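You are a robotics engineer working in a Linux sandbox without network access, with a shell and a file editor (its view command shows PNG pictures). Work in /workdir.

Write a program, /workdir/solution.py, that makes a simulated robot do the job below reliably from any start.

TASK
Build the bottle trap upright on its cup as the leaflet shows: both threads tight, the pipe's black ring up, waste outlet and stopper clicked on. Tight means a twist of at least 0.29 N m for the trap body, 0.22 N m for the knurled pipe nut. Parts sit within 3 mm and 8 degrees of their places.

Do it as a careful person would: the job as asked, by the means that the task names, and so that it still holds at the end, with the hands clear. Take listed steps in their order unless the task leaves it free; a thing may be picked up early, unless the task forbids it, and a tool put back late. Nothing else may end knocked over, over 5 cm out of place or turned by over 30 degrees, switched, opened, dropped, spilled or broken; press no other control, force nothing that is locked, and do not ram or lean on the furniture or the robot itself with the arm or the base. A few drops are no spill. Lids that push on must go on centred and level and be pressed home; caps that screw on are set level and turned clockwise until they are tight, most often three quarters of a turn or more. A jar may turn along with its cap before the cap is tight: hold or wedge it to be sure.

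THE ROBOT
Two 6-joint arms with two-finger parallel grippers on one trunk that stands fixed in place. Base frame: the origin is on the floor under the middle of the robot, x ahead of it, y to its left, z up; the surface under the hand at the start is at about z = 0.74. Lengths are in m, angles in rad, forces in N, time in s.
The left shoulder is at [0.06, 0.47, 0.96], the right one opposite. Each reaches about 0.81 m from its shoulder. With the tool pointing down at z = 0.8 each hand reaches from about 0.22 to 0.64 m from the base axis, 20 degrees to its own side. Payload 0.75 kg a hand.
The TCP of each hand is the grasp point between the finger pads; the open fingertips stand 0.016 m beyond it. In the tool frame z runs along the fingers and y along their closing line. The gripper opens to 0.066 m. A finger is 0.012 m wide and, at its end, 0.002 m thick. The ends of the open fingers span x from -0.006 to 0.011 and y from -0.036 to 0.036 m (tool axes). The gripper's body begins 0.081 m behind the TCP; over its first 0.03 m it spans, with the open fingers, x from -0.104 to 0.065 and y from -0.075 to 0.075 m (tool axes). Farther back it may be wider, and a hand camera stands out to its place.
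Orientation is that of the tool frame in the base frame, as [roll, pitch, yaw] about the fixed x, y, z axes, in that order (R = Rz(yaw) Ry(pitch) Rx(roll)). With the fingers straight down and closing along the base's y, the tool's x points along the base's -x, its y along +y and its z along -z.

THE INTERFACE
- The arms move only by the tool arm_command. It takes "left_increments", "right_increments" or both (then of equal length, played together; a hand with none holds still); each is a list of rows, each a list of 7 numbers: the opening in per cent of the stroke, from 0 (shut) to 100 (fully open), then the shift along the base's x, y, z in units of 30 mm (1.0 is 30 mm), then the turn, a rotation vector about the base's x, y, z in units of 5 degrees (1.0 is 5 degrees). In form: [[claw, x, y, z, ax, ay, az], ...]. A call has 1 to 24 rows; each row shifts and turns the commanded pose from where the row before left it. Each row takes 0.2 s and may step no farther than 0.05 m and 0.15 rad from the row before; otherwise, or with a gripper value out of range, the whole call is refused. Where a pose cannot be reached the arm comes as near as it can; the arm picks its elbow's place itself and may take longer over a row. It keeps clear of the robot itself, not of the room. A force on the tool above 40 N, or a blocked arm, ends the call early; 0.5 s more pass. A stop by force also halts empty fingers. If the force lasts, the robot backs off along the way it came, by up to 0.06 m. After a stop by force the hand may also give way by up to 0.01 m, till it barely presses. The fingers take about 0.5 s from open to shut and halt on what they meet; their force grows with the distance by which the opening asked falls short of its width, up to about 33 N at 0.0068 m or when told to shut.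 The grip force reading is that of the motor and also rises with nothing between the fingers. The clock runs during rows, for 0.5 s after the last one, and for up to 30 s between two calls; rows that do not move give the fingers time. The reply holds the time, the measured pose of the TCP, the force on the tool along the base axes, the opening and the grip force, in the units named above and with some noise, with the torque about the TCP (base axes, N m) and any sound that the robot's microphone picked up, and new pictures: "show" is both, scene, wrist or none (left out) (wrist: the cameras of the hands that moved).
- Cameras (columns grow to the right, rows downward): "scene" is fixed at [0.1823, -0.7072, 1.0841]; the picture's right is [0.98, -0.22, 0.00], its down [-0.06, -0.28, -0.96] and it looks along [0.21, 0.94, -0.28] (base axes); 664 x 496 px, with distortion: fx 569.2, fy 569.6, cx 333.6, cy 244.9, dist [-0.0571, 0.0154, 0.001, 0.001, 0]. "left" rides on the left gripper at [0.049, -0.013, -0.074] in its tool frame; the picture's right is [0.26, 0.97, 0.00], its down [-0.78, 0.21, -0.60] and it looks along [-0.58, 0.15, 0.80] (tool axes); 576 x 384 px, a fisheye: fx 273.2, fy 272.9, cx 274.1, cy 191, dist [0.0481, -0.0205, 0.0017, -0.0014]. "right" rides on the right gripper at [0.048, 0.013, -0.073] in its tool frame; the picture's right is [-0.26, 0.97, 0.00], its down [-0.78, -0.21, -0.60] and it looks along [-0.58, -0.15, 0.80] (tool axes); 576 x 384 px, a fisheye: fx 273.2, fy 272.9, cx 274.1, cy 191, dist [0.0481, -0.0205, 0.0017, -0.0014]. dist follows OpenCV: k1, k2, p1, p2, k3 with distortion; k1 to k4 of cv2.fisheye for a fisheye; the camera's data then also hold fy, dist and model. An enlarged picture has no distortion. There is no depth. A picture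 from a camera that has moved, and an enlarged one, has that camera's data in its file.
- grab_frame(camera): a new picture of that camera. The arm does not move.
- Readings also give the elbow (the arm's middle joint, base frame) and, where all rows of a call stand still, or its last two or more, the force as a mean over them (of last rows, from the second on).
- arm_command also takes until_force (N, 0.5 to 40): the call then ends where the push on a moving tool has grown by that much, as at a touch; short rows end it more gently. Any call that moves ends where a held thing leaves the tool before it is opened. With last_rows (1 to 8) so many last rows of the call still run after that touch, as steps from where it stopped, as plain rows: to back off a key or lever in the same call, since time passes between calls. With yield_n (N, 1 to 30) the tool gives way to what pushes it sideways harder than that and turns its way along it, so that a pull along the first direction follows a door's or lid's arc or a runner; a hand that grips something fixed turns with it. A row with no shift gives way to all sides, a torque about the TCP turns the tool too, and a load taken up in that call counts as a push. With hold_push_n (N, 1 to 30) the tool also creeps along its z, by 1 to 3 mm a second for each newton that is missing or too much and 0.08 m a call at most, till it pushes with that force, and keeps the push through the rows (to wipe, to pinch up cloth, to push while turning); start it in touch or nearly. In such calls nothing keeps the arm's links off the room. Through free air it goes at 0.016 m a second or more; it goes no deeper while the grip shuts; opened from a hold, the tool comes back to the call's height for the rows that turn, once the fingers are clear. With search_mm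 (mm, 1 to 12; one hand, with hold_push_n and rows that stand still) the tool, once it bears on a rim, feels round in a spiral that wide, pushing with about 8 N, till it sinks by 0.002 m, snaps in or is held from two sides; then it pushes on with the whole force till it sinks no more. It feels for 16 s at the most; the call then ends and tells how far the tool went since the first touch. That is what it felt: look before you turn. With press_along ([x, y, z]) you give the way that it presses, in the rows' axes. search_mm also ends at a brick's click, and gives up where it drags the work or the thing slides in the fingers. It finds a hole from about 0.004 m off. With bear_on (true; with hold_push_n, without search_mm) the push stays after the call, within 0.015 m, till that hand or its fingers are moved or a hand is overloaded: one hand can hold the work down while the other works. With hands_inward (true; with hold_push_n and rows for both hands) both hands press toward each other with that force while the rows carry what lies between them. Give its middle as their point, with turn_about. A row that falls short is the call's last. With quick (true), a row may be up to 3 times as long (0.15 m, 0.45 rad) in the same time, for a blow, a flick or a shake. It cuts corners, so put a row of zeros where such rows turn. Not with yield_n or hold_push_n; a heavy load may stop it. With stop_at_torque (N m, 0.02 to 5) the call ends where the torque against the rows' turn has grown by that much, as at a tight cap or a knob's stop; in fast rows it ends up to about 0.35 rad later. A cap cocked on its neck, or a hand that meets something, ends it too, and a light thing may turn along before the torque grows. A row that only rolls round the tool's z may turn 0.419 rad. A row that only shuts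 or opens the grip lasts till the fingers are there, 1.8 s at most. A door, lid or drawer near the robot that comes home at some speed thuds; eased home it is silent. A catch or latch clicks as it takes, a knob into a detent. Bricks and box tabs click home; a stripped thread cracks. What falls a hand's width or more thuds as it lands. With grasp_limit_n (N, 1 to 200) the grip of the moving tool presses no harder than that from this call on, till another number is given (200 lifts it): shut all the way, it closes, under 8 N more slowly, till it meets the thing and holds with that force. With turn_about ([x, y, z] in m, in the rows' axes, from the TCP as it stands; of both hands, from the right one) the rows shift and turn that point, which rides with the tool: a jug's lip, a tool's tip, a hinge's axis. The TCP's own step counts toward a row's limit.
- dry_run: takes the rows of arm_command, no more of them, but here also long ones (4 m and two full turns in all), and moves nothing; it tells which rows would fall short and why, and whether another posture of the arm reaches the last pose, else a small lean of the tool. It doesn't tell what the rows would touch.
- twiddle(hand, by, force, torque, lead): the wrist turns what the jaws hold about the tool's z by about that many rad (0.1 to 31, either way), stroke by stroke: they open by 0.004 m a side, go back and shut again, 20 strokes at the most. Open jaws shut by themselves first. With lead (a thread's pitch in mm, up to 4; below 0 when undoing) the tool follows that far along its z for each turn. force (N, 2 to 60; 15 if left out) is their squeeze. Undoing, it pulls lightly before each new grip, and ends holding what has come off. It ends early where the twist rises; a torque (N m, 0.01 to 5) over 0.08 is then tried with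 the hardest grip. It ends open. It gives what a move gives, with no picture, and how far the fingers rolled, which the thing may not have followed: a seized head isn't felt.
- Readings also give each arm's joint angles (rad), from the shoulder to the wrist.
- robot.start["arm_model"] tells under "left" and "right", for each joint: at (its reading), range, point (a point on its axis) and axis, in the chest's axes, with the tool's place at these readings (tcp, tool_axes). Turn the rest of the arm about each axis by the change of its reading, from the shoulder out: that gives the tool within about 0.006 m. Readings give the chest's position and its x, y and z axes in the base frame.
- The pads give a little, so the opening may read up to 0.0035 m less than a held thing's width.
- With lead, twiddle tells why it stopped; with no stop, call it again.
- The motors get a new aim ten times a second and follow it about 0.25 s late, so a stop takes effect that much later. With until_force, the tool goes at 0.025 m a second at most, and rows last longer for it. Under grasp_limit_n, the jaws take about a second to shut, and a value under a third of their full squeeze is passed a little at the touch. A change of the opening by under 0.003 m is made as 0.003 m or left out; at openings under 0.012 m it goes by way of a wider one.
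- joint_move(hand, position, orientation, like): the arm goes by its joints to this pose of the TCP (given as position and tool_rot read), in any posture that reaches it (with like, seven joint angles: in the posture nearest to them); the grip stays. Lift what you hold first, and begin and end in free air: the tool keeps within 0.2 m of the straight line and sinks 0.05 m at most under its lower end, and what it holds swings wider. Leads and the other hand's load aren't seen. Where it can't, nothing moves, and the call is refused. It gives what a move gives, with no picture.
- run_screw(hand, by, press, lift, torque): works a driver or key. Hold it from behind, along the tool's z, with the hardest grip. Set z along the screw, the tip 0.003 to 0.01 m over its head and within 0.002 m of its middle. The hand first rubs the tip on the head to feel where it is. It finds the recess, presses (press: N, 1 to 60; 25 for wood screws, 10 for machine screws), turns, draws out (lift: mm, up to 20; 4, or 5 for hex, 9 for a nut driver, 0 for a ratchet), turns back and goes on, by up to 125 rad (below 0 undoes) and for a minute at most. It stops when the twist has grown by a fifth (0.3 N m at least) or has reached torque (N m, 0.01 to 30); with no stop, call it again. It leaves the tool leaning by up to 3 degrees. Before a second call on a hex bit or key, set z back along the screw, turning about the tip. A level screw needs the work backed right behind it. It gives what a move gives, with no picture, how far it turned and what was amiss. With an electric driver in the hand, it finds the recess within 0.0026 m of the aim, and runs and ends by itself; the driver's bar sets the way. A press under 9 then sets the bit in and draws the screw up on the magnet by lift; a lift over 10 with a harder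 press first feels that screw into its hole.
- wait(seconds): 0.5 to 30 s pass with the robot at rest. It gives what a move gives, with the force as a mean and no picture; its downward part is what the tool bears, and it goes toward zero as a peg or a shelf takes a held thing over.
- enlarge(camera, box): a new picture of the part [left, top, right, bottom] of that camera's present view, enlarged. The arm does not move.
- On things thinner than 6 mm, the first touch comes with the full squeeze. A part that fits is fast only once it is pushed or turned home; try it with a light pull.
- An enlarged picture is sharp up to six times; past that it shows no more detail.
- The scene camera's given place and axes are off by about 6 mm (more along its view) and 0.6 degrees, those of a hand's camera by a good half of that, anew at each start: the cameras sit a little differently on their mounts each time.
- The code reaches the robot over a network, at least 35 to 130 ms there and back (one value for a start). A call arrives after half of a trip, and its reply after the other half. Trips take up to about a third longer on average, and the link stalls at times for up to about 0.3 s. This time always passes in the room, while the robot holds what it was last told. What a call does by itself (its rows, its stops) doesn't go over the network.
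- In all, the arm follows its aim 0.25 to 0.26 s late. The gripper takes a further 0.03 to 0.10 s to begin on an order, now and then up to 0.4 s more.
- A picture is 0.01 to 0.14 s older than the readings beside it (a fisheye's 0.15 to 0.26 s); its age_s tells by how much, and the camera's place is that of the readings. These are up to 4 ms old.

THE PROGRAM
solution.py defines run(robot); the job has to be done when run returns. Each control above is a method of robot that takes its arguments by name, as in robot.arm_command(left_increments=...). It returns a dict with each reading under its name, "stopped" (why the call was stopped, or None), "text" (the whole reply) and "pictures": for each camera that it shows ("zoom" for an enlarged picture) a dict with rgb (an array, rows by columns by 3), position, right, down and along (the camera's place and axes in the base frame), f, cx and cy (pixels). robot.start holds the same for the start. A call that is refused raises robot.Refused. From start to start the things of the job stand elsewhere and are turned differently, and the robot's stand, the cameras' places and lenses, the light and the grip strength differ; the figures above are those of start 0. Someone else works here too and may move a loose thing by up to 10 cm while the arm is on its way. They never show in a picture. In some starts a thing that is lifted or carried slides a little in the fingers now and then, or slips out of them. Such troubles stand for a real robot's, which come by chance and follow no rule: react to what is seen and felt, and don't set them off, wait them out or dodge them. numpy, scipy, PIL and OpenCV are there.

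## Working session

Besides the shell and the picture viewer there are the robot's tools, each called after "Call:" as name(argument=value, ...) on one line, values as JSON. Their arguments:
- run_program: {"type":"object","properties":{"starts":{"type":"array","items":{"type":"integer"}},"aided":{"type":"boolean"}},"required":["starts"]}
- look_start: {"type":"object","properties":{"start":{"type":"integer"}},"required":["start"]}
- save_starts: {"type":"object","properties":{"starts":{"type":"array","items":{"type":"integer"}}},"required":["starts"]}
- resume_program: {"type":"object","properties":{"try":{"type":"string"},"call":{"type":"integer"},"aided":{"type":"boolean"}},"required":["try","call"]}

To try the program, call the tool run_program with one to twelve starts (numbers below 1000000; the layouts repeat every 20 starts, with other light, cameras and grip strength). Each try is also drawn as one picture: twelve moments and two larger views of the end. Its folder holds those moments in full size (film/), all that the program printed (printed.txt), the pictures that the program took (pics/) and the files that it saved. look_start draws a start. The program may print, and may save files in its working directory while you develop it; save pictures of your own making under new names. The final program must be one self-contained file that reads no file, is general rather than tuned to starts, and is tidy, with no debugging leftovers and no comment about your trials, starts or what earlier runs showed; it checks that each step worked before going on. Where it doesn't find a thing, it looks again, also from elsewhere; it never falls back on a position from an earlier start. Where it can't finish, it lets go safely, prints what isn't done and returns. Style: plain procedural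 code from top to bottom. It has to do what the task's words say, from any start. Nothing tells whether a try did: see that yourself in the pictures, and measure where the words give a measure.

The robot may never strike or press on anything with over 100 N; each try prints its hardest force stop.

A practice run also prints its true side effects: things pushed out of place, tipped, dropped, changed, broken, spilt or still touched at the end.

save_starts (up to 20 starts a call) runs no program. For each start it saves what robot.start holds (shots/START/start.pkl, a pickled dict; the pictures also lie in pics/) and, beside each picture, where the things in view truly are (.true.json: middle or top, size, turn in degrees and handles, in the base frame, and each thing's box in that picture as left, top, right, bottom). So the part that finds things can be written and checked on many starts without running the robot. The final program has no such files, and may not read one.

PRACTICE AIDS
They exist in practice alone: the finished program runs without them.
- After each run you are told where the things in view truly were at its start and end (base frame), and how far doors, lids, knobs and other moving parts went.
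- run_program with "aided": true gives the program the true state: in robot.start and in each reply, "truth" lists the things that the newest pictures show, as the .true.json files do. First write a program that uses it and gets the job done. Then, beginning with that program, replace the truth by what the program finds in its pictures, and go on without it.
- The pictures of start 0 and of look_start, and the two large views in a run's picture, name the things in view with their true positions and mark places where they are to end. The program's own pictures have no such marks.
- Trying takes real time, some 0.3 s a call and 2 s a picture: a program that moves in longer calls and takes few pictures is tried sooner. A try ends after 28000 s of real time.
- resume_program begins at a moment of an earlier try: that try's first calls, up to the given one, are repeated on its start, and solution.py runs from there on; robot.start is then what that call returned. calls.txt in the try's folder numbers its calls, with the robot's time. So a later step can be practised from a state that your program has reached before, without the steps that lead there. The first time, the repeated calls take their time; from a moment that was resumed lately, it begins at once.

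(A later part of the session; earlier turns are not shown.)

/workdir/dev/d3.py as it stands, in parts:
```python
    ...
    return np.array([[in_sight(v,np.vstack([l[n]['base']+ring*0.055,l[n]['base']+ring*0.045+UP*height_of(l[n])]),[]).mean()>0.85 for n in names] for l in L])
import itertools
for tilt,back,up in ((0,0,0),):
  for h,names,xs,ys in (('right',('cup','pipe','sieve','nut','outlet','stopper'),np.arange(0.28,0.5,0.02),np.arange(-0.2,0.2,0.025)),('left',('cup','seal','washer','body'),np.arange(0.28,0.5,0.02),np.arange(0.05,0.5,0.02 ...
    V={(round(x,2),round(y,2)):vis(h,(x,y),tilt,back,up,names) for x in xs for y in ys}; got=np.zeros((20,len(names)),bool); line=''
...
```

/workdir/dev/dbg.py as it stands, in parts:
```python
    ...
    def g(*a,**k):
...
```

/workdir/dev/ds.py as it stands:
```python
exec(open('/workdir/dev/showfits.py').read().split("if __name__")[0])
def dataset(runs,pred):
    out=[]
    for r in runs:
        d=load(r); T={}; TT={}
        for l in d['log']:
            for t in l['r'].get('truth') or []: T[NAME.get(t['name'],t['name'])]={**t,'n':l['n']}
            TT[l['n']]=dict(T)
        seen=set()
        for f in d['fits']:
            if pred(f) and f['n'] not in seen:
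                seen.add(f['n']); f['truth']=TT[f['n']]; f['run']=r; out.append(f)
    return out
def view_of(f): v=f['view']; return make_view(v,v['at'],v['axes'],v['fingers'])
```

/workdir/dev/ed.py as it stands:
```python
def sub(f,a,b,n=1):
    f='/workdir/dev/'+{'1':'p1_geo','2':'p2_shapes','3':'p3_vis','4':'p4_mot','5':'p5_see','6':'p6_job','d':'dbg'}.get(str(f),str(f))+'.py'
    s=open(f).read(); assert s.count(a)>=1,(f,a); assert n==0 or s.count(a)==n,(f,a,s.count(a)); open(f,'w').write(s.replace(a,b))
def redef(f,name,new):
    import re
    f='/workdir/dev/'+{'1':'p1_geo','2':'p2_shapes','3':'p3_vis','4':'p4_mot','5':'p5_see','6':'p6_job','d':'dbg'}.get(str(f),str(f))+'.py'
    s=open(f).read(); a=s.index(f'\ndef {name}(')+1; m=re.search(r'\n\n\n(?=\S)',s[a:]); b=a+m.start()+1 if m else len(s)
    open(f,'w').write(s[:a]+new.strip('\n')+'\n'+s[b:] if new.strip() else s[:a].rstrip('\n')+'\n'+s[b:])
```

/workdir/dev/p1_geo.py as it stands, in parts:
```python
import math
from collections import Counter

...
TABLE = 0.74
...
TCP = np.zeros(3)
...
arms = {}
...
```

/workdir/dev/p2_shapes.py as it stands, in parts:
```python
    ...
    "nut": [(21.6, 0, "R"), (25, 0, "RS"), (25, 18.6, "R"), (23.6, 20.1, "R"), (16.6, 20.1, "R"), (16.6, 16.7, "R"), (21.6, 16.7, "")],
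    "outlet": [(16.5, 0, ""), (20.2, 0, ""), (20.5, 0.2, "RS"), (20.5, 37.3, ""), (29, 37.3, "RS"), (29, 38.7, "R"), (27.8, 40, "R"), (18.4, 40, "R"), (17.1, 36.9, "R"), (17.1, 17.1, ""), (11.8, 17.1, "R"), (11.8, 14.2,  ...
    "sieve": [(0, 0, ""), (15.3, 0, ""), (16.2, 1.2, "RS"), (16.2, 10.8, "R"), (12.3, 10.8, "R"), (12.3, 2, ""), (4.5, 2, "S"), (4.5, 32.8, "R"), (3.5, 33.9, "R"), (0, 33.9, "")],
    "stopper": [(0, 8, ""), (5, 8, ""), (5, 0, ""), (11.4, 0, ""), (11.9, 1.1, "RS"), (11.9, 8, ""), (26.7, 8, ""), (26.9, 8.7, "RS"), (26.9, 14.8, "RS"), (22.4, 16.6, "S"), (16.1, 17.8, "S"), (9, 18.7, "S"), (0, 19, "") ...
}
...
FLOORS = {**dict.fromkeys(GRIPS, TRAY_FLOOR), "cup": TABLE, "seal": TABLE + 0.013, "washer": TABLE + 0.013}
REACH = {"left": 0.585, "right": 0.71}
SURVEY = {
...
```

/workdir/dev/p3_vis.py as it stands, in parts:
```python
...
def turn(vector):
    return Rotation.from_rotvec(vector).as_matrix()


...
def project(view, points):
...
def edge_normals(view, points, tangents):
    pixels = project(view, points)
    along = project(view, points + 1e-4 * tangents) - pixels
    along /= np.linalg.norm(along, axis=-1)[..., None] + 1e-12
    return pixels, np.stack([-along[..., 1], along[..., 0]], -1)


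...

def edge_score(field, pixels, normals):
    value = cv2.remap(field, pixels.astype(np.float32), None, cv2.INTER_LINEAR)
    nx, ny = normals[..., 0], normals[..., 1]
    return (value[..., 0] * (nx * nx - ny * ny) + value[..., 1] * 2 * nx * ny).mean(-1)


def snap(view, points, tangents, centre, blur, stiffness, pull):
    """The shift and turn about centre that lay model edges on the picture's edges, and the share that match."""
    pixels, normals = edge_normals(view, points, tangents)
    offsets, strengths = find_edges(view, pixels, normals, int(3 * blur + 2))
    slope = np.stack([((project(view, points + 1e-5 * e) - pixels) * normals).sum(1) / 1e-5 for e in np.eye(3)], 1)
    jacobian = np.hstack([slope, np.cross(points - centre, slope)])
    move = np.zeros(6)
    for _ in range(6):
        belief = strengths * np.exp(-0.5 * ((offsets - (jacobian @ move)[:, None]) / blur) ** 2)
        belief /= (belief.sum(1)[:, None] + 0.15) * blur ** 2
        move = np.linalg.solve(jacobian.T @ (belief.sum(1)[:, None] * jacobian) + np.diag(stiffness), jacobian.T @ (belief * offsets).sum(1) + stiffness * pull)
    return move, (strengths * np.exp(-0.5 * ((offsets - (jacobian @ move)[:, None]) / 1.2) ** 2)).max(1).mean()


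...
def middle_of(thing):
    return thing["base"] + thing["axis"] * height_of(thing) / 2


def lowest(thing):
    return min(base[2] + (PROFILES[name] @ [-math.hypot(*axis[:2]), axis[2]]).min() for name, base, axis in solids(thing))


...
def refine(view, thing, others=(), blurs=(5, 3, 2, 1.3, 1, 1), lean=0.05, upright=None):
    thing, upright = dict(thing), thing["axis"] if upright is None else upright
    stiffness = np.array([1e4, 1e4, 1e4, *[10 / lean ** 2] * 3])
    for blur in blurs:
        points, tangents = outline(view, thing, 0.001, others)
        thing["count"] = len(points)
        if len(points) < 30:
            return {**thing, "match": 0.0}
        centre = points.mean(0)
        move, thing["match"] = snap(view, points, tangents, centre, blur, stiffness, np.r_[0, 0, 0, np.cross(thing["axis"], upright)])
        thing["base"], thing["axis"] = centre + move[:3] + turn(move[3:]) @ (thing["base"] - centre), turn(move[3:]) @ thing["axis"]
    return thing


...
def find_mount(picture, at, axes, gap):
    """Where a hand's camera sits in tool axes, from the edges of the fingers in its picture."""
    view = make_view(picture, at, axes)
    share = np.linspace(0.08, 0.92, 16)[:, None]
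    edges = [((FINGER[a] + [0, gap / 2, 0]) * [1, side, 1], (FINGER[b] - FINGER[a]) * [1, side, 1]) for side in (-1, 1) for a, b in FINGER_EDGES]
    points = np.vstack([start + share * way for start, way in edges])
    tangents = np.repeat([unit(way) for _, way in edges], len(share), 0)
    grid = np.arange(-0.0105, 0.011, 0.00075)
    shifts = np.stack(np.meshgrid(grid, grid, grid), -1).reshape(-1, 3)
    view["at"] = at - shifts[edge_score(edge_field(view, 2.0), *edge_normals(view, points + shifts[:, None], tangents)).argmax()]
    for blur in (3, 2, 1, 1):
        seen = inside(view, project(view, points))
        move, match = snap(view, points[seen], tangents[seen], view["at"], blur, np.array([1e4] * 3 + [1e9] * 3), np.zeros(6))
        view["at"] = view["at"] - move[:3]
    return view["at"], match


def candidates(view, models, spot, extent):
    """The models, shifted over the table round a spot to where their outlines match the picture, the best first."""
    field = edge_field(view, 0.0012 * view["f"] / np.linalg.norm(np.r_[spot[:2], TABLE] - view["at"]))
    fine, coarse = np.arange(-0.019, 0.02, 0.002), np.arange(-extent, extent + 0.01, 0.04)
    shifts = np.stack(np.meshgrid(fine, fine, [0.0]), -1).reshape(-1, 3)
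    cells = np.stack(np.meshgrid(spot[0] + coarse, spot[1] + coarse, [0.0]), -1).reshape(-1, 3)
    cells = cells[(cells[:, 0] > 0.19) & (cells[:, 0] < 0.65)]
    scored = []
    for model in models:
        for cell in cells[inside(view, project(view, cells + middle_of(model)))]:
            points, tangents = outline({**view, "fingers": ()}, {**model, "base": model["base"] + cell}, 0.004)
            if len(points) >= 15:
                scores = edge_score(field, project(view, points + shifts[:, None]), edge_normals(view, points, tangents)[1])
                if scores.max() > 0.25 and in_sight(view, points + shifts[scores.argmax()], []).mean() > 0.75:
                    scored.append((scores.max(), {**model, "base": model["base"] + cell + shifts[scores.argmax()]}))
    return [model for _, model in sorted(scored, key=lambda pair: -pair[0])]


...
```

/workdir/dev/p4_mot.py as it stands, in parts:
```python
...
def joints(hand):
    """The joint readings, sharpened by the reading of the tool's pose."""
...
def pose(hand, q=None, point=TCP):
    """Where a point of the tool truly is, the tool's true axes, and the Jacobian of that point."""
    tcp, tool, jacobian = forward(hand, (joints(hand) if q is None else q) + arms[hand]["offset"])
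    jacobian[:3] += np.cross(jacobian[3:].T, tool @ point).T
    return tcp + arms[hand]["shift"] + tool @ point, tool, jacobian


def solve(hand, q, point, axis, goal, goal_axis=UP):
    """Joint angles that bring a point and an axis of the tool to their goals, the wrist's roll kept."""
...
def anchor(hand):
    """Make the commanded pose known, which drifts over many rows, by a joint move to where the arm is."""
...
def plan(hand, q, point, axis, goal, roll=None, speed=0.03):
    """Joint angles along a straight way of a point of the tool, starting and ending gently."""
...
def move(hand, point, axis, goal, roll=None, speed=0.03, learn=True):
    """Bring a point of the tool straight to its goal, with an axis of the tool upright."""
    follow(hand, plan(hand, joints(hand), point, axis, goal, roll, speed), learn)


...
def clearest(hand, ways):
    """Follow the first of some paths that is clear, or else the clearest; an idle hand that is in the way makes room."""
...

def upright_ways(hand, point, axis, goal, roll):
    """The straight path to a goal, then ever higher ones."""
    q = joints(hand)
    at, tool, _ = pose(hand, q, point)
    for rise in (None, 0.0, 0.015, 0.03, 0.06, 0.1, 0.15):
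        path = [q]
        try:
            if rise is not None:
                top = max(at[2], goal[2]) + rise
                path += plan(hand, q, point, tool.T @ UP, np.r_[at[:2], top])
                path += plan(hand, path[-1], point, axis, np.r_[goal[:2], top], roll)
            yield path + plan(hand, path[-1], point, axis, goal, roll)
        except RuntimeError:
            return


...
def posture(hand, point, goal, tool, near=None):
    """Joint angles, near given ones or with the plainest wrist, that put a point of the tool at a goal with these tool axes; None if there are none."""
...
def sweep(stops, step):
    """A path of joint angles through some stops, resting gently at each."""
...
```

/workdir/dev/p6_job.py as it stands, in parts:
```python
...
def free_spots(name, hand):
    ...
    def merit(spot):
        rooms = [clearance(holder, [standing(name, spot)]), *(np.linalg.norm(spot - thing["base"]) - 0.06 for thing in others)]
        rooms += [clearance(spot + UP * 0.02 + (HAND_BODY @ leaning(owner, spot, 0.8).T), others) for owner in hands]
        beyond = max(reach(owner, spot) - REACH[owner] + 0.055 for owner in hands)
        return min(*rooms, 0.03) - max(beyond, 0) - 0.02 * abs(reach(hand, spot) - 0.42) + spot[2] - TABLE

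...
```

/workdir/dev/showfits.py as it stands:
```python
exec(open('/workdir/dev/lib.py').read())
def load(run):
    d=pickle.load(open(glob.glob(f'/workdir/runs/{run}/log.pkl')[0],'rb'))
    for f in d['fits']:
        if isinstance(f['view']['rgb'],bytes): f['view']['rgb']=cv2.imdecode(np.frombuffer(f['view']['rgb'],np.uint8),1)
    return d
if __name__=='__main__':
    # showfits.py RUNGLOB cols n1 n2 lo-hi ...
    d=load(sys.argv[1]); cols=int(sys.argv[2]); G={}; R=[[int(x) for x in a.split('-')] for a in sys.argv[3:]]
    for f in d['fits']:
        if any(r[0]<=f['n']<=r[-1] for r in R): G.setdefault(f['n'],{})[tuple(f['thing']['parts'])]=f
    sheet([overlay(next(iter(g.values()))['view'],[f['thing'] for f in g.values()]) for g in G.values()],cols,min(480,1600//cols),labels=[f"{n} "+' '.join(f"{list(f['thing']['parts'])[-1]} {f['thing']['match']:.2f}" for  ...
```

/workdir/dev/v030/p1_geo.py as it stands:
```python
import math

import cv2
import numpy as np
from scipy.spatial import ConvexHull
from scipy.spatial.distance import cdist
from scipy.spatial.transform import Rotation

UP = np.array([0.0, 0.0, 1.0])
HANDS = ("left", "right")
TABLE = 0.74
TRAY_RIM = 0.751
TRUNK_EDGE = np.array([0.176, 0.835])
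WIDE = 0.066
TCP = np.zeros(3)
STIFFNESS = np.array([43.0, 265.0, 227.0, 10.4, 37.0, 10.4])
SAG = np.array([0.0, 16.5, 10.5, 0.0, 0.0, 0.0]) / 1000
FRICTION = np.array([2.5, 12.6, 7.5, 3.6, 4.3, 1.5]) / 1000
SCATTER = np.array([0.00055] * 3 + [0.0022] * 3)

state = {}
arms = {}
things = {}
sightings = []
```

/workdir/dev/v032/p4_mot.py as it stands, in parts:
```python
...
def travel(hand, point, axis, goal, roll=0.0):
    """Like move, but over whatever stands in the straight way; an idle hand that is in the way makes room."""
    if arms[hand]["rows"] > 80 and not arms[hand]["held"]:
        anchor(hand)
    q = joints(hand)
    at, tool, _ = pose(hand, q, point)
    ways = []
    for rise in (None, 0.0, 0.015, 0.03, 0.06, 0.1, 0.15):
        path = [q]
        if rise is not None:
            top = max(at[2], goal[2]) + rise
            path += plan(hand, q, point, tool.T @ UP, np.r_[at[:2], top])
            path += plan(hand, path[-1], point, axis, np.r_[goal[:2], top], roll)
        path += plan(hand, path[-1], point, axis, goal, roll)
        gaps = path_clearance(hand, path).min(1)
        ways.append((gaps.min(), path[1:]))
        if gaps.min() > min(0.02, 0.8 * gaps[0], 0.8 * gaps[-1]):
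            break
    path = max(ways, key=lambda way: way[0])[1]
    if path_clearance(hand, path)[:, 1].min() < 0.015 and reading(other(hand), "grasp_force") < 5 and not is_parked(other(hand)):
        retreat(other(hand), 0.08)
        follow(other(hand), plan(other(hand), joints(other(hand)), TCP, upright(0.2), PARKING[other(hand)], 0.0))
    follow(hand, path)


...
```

```bash
cd /workdir; cat > /tmp/ed5.py <<'E'
exec(open('/workdir/dev/ed.py').read())
sub(2,'REACH = {"left": 0.585,','REACH = {"left": 0.6,')
sub(6,'REACH[owner] + 0.055','REACH[owner] + 0.065')
sub(2,'"right": 0.71}','"right": 0.72}')
sub(2,'''"stopper": [(0, 8, ""), (5, 8, ""), (5, 0, ""), (11.4, 0, ""), (11.9, 1.1, "RS"), (11.9, 8, ""), (26.7, 8, ""), (26.9, 8.7, "RS")''','''"stopper": [(0, 8, ""), (5, 8, ""), (6, 0, "R"), (11.4, 0, "R"), (11.9, 1.1, "S"), (11.9, 8, "R"), (26.3, 8, "R"), (26.9, 8.7, "S")''')
sub(2,'''"outlet": [(16.5, 0, ""), (20.2, 0, ""), (20.5, 0.2, "RS"), (20.5, 37.3, ""),''','''"outlet": [(17, 0, "R"), (20.1, 0, "R"), (20.5, 0.4, "S"), (20.5, 37.3, "R"),''')
sub(2,'''(11.8, 14.2, "R"), (16.5, 14.2, "")]''','''(11.8, 14.2, "R"), (17, 14.2, "")]''')
sub(3,'''def edge_score(field, pixels, normals):
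    value = cv2.remap(field, pixels.astype(np.float32), None, cv2.INTER_LINEAR)
    nx, ny = normals[..., 0], normals[..., 1]
    return (value[..., 0] * (nx * nx - ny * ny) + value[..., 1] * 2 * nx * ny).mean(-1)
''','''def edge_score(field, pixels, normals, weights=None):
    value = cv2.remap(field, pixels.astype(np.float32), None, cv2.INTER_LINEAR)
    nx, ny = normals[..., 0], normals[..., 1]
    return np.average(value[..., 0] * (nx * nx - ny * ny) + value[..., 1] * 2 * nx * ny, -1, weights)


def balance(pixels, normals):
    """Weights that give all sides of an outline the same say, however many rims crowd on one of them."""
    facing = normals * np.sign(((pixels - (pixels.min(0) + pixels.max(0)) / 2) * normals).sum(1) + 1e-9)[:, None]
    return 1 / (np.maximum(facing @ facing.T, 0) ** 4).sum(1)
''')
sub(3,'''and the share that match."""''','''and how well each point then matches."""''')
sub(3,''' / 1.2) ** 2)).max(1).mean()''',''' / 1.2) ** 2)).max(1)''')
sub(3,'''        move, thing["match"] = snap(view, points, tangents, centre, blur, stiffness, np.r_[0, 0, 0, np.cross(thing["axis"], upright)])
''','''        move, matches = snap(view, points, tangents, centre, blur, stiffness, np.r_[0, 0, 0, np.cross(thing["axis"], upright)])
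''')
sub(3,'''turn(move[3:]) @ thing["axis"]
    return thing
''','''turn(move[3:]) @ thing["axis"]
    return {**thing, "match": matches.mean(), "all round": np.average(matches, weights=balance(*edge_normals(view, points, tangents)))}
''')
sub(3,'move, match = snap(view, points[seen]','move, matches = snap(view, points[seen]')
sub(3,'return view["at"], match','return view["at"], matches.mean()')
sub(3,'''                scores = edge_score(field, project(view, points + shifts[:, None]), edge_normals(view, points, tangents)[1])
''','''                pixels, normals = edge_normals(view, points, tangents)
                scores = edge_score(field, project(view, points + shifts[:, None]), normals, balance(pixels, normals))
''')
sub(4,'''            yield path + plan(hand, path[-1], point, axis, goal, roll)
        except RuntimeError:
            return
''','''            path += plan(hand, path[-1], point, axis, goal, roll)
        except RuntimeError:
            return
        if np.abs(path)[:, 3].max() < 0.4:
            yield path
''')
sub(4,'''def upright_ways(hand, point, axis, goal, roll):
    """The straight path to a goal, then ever higher ones."""''','''def straight_ways(hand, point, axis, goal, roll):
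    """The straight path to a goal, then ever higher ones, as far as they leave the forearm unrolled."""''')
redef(4,'travel','')
redef(4,'swing','''
def joint_ways(hand, goal):
    """The direct path of the joints to a posture, then ever higher ones."""
    q = joints(hand)
    for top in (0, 0.1, 0.15, 0.2, 0.26, 0.32):
        stops = [q, raised(hand, q, TABLE + top), raised(hand, goal, TABLE + top), goal]
        yield sweep([stop for stop in stops if stop is not None], 0.05)


def swing(hand, goal):
    """Take a hand to any posture by its joints, over whatever stands in the way."""
    clearest(hand, joint_ways(hand, goal))


def travel(hand, point, axis, goal, roll=0.0):
    """Like move, but over whatever stands in the straight way."""
    arm = arms[hand]
    if arm["rows"] > 80 and not arm["held"]:
        anchor(hand)
    end = solve(hand, np.r_[joints(hand)[0], 0.3, 1.5, 0, 0.8, roll * arm["spin"] - arm["offset"][5]], point, axis, goal)
    plain = abs(end[3]) < 0.4 and np.linalg.norm(pose(hand, end, point)[0] - goal) < 0.02
    clearest(hand, itertools.chain(straight_ways(hand, point, axis, goal, roll), joint_ways(hand, end) if plain else ()))
''')
redef(4,'raised','''
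def raised(hand, q, height):
    """A posture with its tool lifted to this height, if it is lower and can be."""
    at, tool, _ = pose(hand, q)
    return posture(hand, TCP, np.r_[at[:2], height], tool, q) if at[2] < height else None
''')
sub(1,'import math\n','import itertools\nimport math\n')
E
python3 /tmp/ed5.py
cat > dev/x15.py <<'E'
exec(open('/workdir/dev/ds.py').read())
# refit logged fallen-part pictures with the present code
for r in sorted(glob.glob(f'/workdir/runs/{sys.argv[1]}')):
    d=load(r.split('/')[-1]); T={}; TT={}
    for l in d['log']:
        for t in l['r'].get('truth') or []: T[NAME.get(t['name'],t['name'])]={**t,'n':l['n']}
        TT[l['n']]=dict(T)
    G={}
    for f in d['fits']:
        if len(f['a'])==3 and f['a'][0]==0.005 and f['a'][1]==0.012 or (f['guess']['axis'][2]<0.9 and len(f['a'])==3): G.setdefault(f['n'],[]).append(f)
    k=0
    for n,fs in G.items():
        f=max(fs,key=lambda f:f['thing']['match']); t=f['thing']; name=next(iter(t['parts'])); tr=TT[n][name]
        ok=np.linalg.norm(middle_of(t)[:2]-tr['centre'][:2])<0.025
        if t['match']<0.5 and not ok: continue
        if not ok and name=='body' and (k:=k+1)>5: continue
        v=view_of(f); R=[refine(v,g['thing'],g['others'],(3,2,1.3,1,1)) for g in sorted(fs,key=lambda f:-f['thing']['match'])[:3]]; R=[x for x in R if x['match']>0]
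        print(r[-1],n,name,'T' if ok else 'F',tr['tilt'],' '.join(f"[{np.degrees(np.arccos(np.clip(x['axis'][2],-1,1))):.0f} {x['match']:.2f} {x['all round']:.2f} n{x['count']} z{(lowest(x)-TABLE)*1e3:.0f}]" for x in R[:3 if ok and len(fs)>1 else 1]),flush=True)
E
python3 dev/x15.py '033*' | sort -k3,4 -s
```

```text
2 85 body F 77 [89 0.58 0.43 n446 z2]
2 88 body F 77 [92 0.57 0.47 n626 z-28]
2 90 body F 77 [91 0.56 0.41 n598 z9]
2 107 body F 77 [150 0.51 0.43 n699 z11]
2 125 body F 77 [93 0.56 0.46 n448 z3]
1 81 body T 93 [92 0.80 0.75 n407 z3] [91 0.35 0.24 n664 z2] [91 0.33 0.25 n541 z9]
1 84 body T 93 [92 0.75 0.76 n845 z-0]
1 86 body T 93 [92 0.74 0.74 n839 z-0]
1 104 body T 0 [0 0.79 0.79 n1054 z1] [94 0.43 0.44 n511 z3]
5 66 cup T 0 [0 0.84 0.84 n886 z-1] [179 0.48 0.46 n475 z-6]
3 133 nut F 180 [91 0.50 0.38 n173 z-5]
3 150 nut F 180 [91 0.75 0.40 n448 z5]
3 165 nut F 180 [90 0.79 0.50 n448 z15]
3 180 nut F 180 [89 0.66 0.36 n480 z11]
3 204 nut F 180 [91 0.59 0.42 n396 z-0]
5 359 nut F 42 [180 0.58 0.59 n504 z0]
5 362 nut F 42 [180 0.70 0.70 n483 z1]
5 364 nut F 42 [180 0.64 0.62 n444 z1]
5 385 nut T 90 [90 0.60 0.62 n474 z11]
5 388 nut T 90 [90 0.76 0.77 n527 z5]
5 390 nut T 90 [90 0.73 0.72 n500 z5]
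5 409 nut T 0 [0 0.74 0.74 n614 z7]
8 80 nut T 0 [0 0.80 0.80 n616 z1]
3 250 outlet F 77 [81 0.61 0.29 n671 z4]
5 131 outlet F 168 [79 0.36 0.21 n522 z-37]
5 167 outlet F 168 [77 0.63 0.25 n557 z22]
5 264 outlet F 0 [78 0.57 0.25 n609 z6]
3 255 outlet T 77 [77 0.75 0.75 n660 z2] [77 0.75 0.75 n660 z2] [75 0.43 0.39 n660 z0]
3 258 outlet T 77 [77 0.89 0.90 n622 z7]
3 260 outlet T 77 [77 0.90 0.92 n594 z6]
3 281 outlet T 0 [0 0.89 0.89 n728 z5] [80 0.51 0.52 n728 z12]
5 136 outlet T 168 [174 0.39 0.39 n728 z8]
5 147 outlet T 168 [174 0.43 0.42 n730 z3]
5 154 outlet T 168 [173 0.48 0.48 n668 z-3]
5 159 outlet T 168 [172 0.41 0.40 n722 z5]
5 193 outlet T 168 [170 0.63 0.63 n724 z2] [75 0.42 0.43 n746 z-11] [79 0.32 0.35 n518 z-4]
5 196 outlet T 168 [170 0.63 0.63 n640 z7]
5 198 outlet T 168 [169 0.62 0.62 n690 z6]
5 241 outlet T 77 [77 0.81 0.80 n648 z6]
5 244 outlet T 77 [77 0.83 0.82 n626 z5]
5 246 outlet T 77 [77 0.85 0.86 n614 z5]
5 272 outlet T 0 [0 0.83 0.84 n597 z6]
3 227 pipe T 0 [0 0.84 0.84 n618 z-2] [180 0.72 0.69 n450 z-4]
5 313 pipe T 90 [90 0.81 0.83 n590 z1] [91 0.65 0.64 n452 z3] [88 0.47 0.40 n590 z2]
5 316 pipe T 90 [90 0.88 0.90 n584 z-0]
5 318 pipe T 90 [90 0.87 0.89 n580 z-0]
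5 337 pipe T 0 [0 0.74 0.73 n622 z-3] [178 0.68 0.65 n450 z-12]
8 102 pipe T 93 [93 0.86 0.86 n578 z4]
0 79 sieve T 0 [1 0.80 0.81 n337 z-1] [120 0.58 0.59 n169 z-12] [118 0.53 0.55 n169 z-6]
3 79 stopper F 180 [89 0.61 0.43 n380 z-72]
3 93 stopper F 180 [89 0.60 0.43 n322 z-84]
3 96 stopper F 180 [89 0.61 0.44 n260 z-102]
3 100 stopper T 180 [1 0.79 0.79 n211 z-10] [180 0.68 0.67 n419 z-0] [88 0.65 0.66 n213 z-23]
5 106 stopper T 6 [6 0.91 0.91 n203 z1]
```

```bash
cd /workdir && wc -l dev/p*.py && ls dev runs | head -150
```

```text
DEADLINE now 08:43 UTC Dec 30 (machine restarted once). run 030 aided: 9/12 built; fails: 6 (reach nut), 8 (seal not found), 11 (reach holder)
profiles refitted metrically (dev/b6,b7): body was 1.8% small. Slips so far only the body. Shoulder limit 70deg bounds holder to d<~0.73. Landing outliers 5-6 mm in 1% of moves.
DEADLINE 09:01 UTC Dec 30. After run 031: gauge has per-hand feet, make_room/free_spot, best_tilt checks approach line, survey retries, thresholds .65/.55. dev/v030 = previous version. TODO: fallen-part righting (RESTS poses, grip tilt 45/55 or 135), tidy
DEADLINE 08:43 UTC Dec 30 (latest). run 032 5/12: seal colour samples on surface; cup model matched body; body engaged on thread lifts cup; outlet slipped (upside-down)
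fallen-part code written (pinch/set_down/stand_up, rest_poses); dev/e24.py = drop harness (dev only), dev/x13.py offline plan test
   30 dev/p1_geo.py
   92 dev/p2_shapes.py
  342 dev/p3_vis.py
  372 dev/p4_mot.py
  197 dev/p5_see.py
  702 dev/p6_job.py
   15 dev/param_shapes.py
 1750 total
dev:
a1.py
a10.py
a11.py
a2.py
a3.py
a4.py
a5.py
a6.py
a7.py
a8.py
a9.py
b1.py
b2.py
b3.py
b4.py
b5.py
b6.py
b7.py
c1.py
c2.py
d0.py
d1.py
d2.py
d3.py
d4.py
dbg.py
drift.py
ds.py
e1.py
e10.py
e11.py
e12.py
e13.py
e14.py
e15.py
e16.py
e17.py
e18.py
e19.py
e2.py
e20.py
e21.py
e22.py
e23.py
e24.py
e3.py
e4.py
e5.py
e6.py
e7.py
e8.py
e9.py
ed.py
explib.py
fit0.py
fits004.pkl
fits005.pkl
kin.py
last.sh
lib.py
m1.py
metric.pkl
mk.sh
mot.py
old
p1_geo.py
p2_shapes.py
p3_vis.py
p4_mot.py
p5_see.py
p6_job.py
param_shapes.py
refit.py
s1.py
shapes.py
sheet.py
showfits.py
sim.py
sumdrop.py
summ.py
sym.pkl
v030
v032
vis.py
vis_old.py
x1.py
x10.py
x11.py
x12.py
x13.py
x14.py
x15.py
x2.py
x3.py
x4.py
x5.py
x6.py
x7.py
x8.py
x9.py
yaws.py

runs:
002_start0
003_start0
004_start0
005_start3
006_start0
007_start0
008_start0
009_start0
010_start0
011_start0
012_start0
013_start0
014_start0
015_start0
015_start3
015_start7
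016_start0
017_start0
018_start0
019_start0
020_start0
021_start0
022_start0
023_start0
024_start0
025_start0
025_start1
025_start2
025_start3
025_start4
025_start5
025_start6
025_start7
025_start8
025_start9
026_start10
026_start11
026_start12
026_start13
026_start14
026_start15
026_start16
026_start17
026_start18
026_start19
027_start1
```

```bash
cd /workdir && cat dev/p1_geo.py dev/p2_shapes.py
```

```text
import itertools
import math
from collections import Counter

import cv2
import numpy as np
from scipy.spatial import ConvexHull
from scipy.spatial.distance import cdist
from scipy.spatial.transform import Rotation

UP = np.array([0.0, 0.0, 1.0])
HANDS = ("left", "right")
TABLE = 0.74
TRAY_FLOOR = 0.745
TRAY_RIM = 0.751
TRUNK_EDGE = np.array([0.176, 0.835])
WIDE = 0.066
TCP = np.zeros(3)
STIFFNESS = np.array([43.0, 265.0, 227.0, 10.4, 37.0, 10.4])
SAG = np.array([0.0, 16.5, 10.5, 0.0, 0.0, 0.0]) / 1000
FRICTION = np.array([2.5, 12.6, 7.5, 3.6, 4.3, 1.5]) / 1000
SCATTER = np.array([0.00055] * 3 + [0.0022] * 3)

state = {}
arms = {}
things = {}
sightings = []
missing = {}
fallen = set()
attempts = Counter()

# Half cross-sections of the parts as (radius, height, marks) in mm. R marks a rim that shows as an edge,
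# S a face that gives a silhouette.
SECTIONS = {
    "cup": [(0, 0, ""), (25.3, 0, ""), (26, 0.8, "RS"), (26, 41.2, ""), (26.9, 41.2, "RS"), (26.9, 44.5, "R"), (22.5, 44.5, "RS"), (22.5, 58.9, "R"), (21.5, 60, "R"), (19.4, 60, "R"), (19.4, 40.9, "R"), (21.9, 40.9, ""), (21.9, 4.9, "R"), (0, 4.9, "")],
    "seal": [(23.7, 0, "R"), (26.5, 0, ""), (27.1, 0.4, "RS"), (27.1, 4.8, "R"), (26.6, 5.1, ""), (23.7, 5.1, "R")],
    "washer": [(17.2, 0, "R"), (19.6, 0, ""), (20.1, 0.3, "RS"), (20.1, 5.6, "R"), (19.5, 6.1, ""), (17.2, 6.1, "R")],
    "body": [(23.5, 0, ""), (26.8, 0, ""), (27.3, 0.4, "RS"), (27.3, 16.3, "R"), (25.5, 16.3, "S"), (25.5, 60.2, "R"), (23, 62.8, ""), (20.4, 62.8, "RS"), (20.4, 75.3, "R"), (19.6, 76.2, "R"), (17.7, 76.2, "R"), (17.7, 61.8, "R"), (21, 61.8, ""), (21, 17, ""), (23.5, 17, "")],
    "spout": [(13.3, 20, ""), (17.1, 20, "S"), (16.9, 56, "R"), (13.3, 56, "R")],
    "pipe": [(12.8, 0, ""), (14.8, 0, ""), (16, 0.9, "RS"), (16, 89.2, "RS"), (16, 94.8, "RS"), (16, 98.8, "R"), (14.8, 100, "R"), (12.8, 100, "R")],
    "nut": [(21.6, 0, "R"), (25, 0, "RS"), (25, 18.6, "R"), (23.6, 20.1, "R"), (16.6, 20.1, "R"), (16.6, 16.7, "R"), (21.6, 16.7, "")],
    "outlet": [(17, 0, "R"), (20.1, 0, "R"), (20.5, 0.4, "S"), (20.5, 37.3, "R"), (29, 37.3, "RS"), (29, 38.7, "R"), (27.8, 40, "R"), (18.4, 40, "R"), (17.1, 36.9, "R"), (17.1, 17.1, ""), (11.8, 17.1, "R"), (11.8, 14.2, "R"), (17, 14.2, "")],
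    "sieve": [(0, 0, ""), (15.3, 0, ""), (16.2, 1.2, "RS"), (16.2, 10.8, "R"), (12.3, 10.8, "R"), (12.3, 2, ""), (4.5, 2, "S"), (4.5, 32.8, "R"), (3.5, 33.9, "R"), (0, 33.9, "")],
    "stopper": [(0, 8, ""), (5, 8, ""), (6, 0, "R"), (11.4, 0, "R"), (11.9, 1.1, "S"), (11.9, 8, "R"), (26.3, 8, "R"), (26.9, 8.7, "S"), (26.9, 14.8, "RS"), (22.4, 16.6, "S"), (16.1, 17.8, "S"), (9, 18.7, "S"), (0, 19, "")],
}
PROFILES = {name: np.array([corner[:2] for corner in section]) / 1000 for name, section in SECTIONS.items()}
EXTENTS = {name: profile.max(0) for name, profile in PROFILES.items()}
SPOUT_HEIGHT = 0.04
TRAY_HALF = np.array([0.14, 0.095])

# The colour of a part on circles of its skin, given as (radius, height) in mm.
COLOURS = {
    "seal": ("black", [(27.3, 2.5), (25.3, 5.3)]),
    "washer": ("blue", [(20.3, 3), (18.6, 6.3)]),
    "pipe": ("black", [(16.2, 92)]),
    "sieve": ("green", [(4.7, 30), (14.3, 11), (14.3, -0.2)]),
}

# Boxes that make up a hand behind its fingers, as ranges of x, y and z in tool axes: the two cameras, the rail and the wrist.
HAND_BOXES = (((49, 68), (-25, 25), (-90, -68)), ((-104, -25), (-25, 25), (-140, -100)), ((-18, 30), (-77, 77), (-103, -81)), ((-25, 25), (-25, 25), (-230, -130)))
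HAND_BODY = np.vstack([np.stack(np.meshgrid(*(np.linspace(low, high, (high - low) // 26 + 2) for low, high in box)), -1).reshape(-1, 3) for box in HAND_BOXES]) / 1000

# How each part is held: by which hand, the point of the tool that goes to the part's axis, its height on the part,
# the opening round the part before and after, and the opening read in the grip. Rings are taken by their wall.
GRIPS = {
    "body": {"hand": "left", "point": (0, 0, 0.016), "height": 0.0655, "open": WIDE, "gap": 0.039},
    "washer": {"hand": "left", "point": (0.0034, -0.01855, 0.016), "height": 0.0025, "open": 0.016, "gap": 0.003},
    "seal": {"hand": "left", "point": (0.0034, -0.0252, 0.016), "height": 0.002, "open": 0.016, "gap": 0.0036},
    "cup": {"hand": "left", "point": (0.0034, 0, 0.016), "height": 0.049, "open": WIDE, "gap": 0.044},
    "sieve": {"hand": "right", "point": (0.0034, 0, 0.011), "height": 0.029, "open": 0.02, "gap": 0.008},
    "nut": {"hand": "right", "point": (0.0034, 0, 0.010), "height": 0.012, "open": WIDE, "gap": 0.0486},
    "outlet": {"hand": "right", "point": (0.0034, 0, 0.008), "height": 0.038, "open": WIDE, "gap": 0.056},
    "pipe": {"hand": "right", "point": (0.0034, 0, 0.010), "height": 0.045, "open": WIDE, "gap": 0.030},
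    "stopper": {"hand": "right", "point": (0.0034, 0, 0.010), "height": 0.011, "open": WIDE, "gap": 0.0525},
}

# The tilts in degrees at which a part that has fallen may lie, and the height and width at which it is then pinched
# from the side of its top and from the side of its foot.
RESTS = {"cup": (90, 180), "body": (92, 152, 180), "pipe": (90, 180), "nut": (90, 180), "outlet": (77, 180), "sieve": (90, 118), "stopper": (90, 180)}
PINCHES = {
    "cup": ((0.030, 0.052), (0.020, 0.052)),
    "body": ((0.072, 0.041), (0.010, 0.0545)),
    "pipe": ((0.055, 0.032), (0.045, 0.032)),
    "nut": ((0.011, 0.050), (0.009, 0.050)),
    "outlet": ((0.038, 0.058), (0.018, 0.041)),
    "sieve": ((0.007, 0.0324), (0.005, 0.0324)),
    "stopper": ((0.012, 0.0538), (0.011, 0.0538)),
}
PINCH_POINT = np.array([0.0034, 0, 0.011])
FLOORS = {**dict.fromkeys(GRIPS, TRAY_FLOOR), "cup": TABLE, "seal": TABLE + 0.013, "washer": TABLE + 0.013}
REACH = {"left": 0.6, "right": 0.72}
SURVEY = {
    "left": ((0.32, 0.36), (0.30, 0.18), (0.45, 0.42), (0.45, 0.12), (0.42, 0.28)),
    "right": ((0.31, -0.1), (0.31, 0.06), (0.45, -0.05), (0.30, -0.22), (0.45, -0.2)),
}
PARKING = {"left": np.array([0.3, 0.3, 1.02]), "right": np.array([0.3, -0.24, 1.02])}

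# The right hand holds the cup against the twist from the side, low and tilted.
HOLD_POINT = np.array([0.0034, 0, 0.013])
HOLD_TILT = math.radians(61)
HOLD_HEIGHT = 0.036

# Heights of each part's foot above the table: where it must be centred to go on, where it is let go, where it comes
# to rest and how much higher it may stay, and where it ends once it is screwed or clicked home. The rings are let go
# with the fingertips just over the mouth.
FITS_AT = {
    "seal": {"mouth": 0.060, "release": None, "rest": 0.0446, "slack": 0.008, "home": 0.0446},
    "body": {"mouth": 0.060, "release": 0.0555, "rest": 0.0555, "slack": 0.0025, "home": 0.050},
    "pipe": {"mouth": 0.126, "release": 0.090, "rest": 0.069, "slack": 0.003, "home": 0.069},
    "washer": {"mouth": 0.169, "release": None, "rest": 0.126, "slack": 0.02, "home": 0.126},
    "nut": {"mouth": 0.152, "release": 0.124, "rest": 0.122, "slack": 0.004, "home": 0.1159},
    "outlet": {"mouth": 0.169, "release": 0.158, "rest": 0.156, "slack": 0.003, "home": 0.155},
    "sieve": {"mouth": 0.195, "release": 0.176, "rest": 0.1722, "slack": 0.003, "home": 0.1722},
    "stopper": {"mouth": 0.206, "release": 0.2005, "rest": 0.199, "slack": 0.003, "home": 0.198},
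}
# For the threads: the twist they need, and the fingertips' height on the part that is turned and the opening there.
THREADS = {"body": {"twist": 0.29, "height": 0.0655, "gap": 0.039}, "nut": {"twist": 0.22, "height": 0.007, "gap": 0.0484}}
PITCH = 0.002
STROKE = 5.8
TIPS = np.array([0.0, 0.0, 0.016])
# The opening with which the fingertips press on the parts that click.
CLICKS = {"outlet": 0.045, "stopper": 0.012}
```

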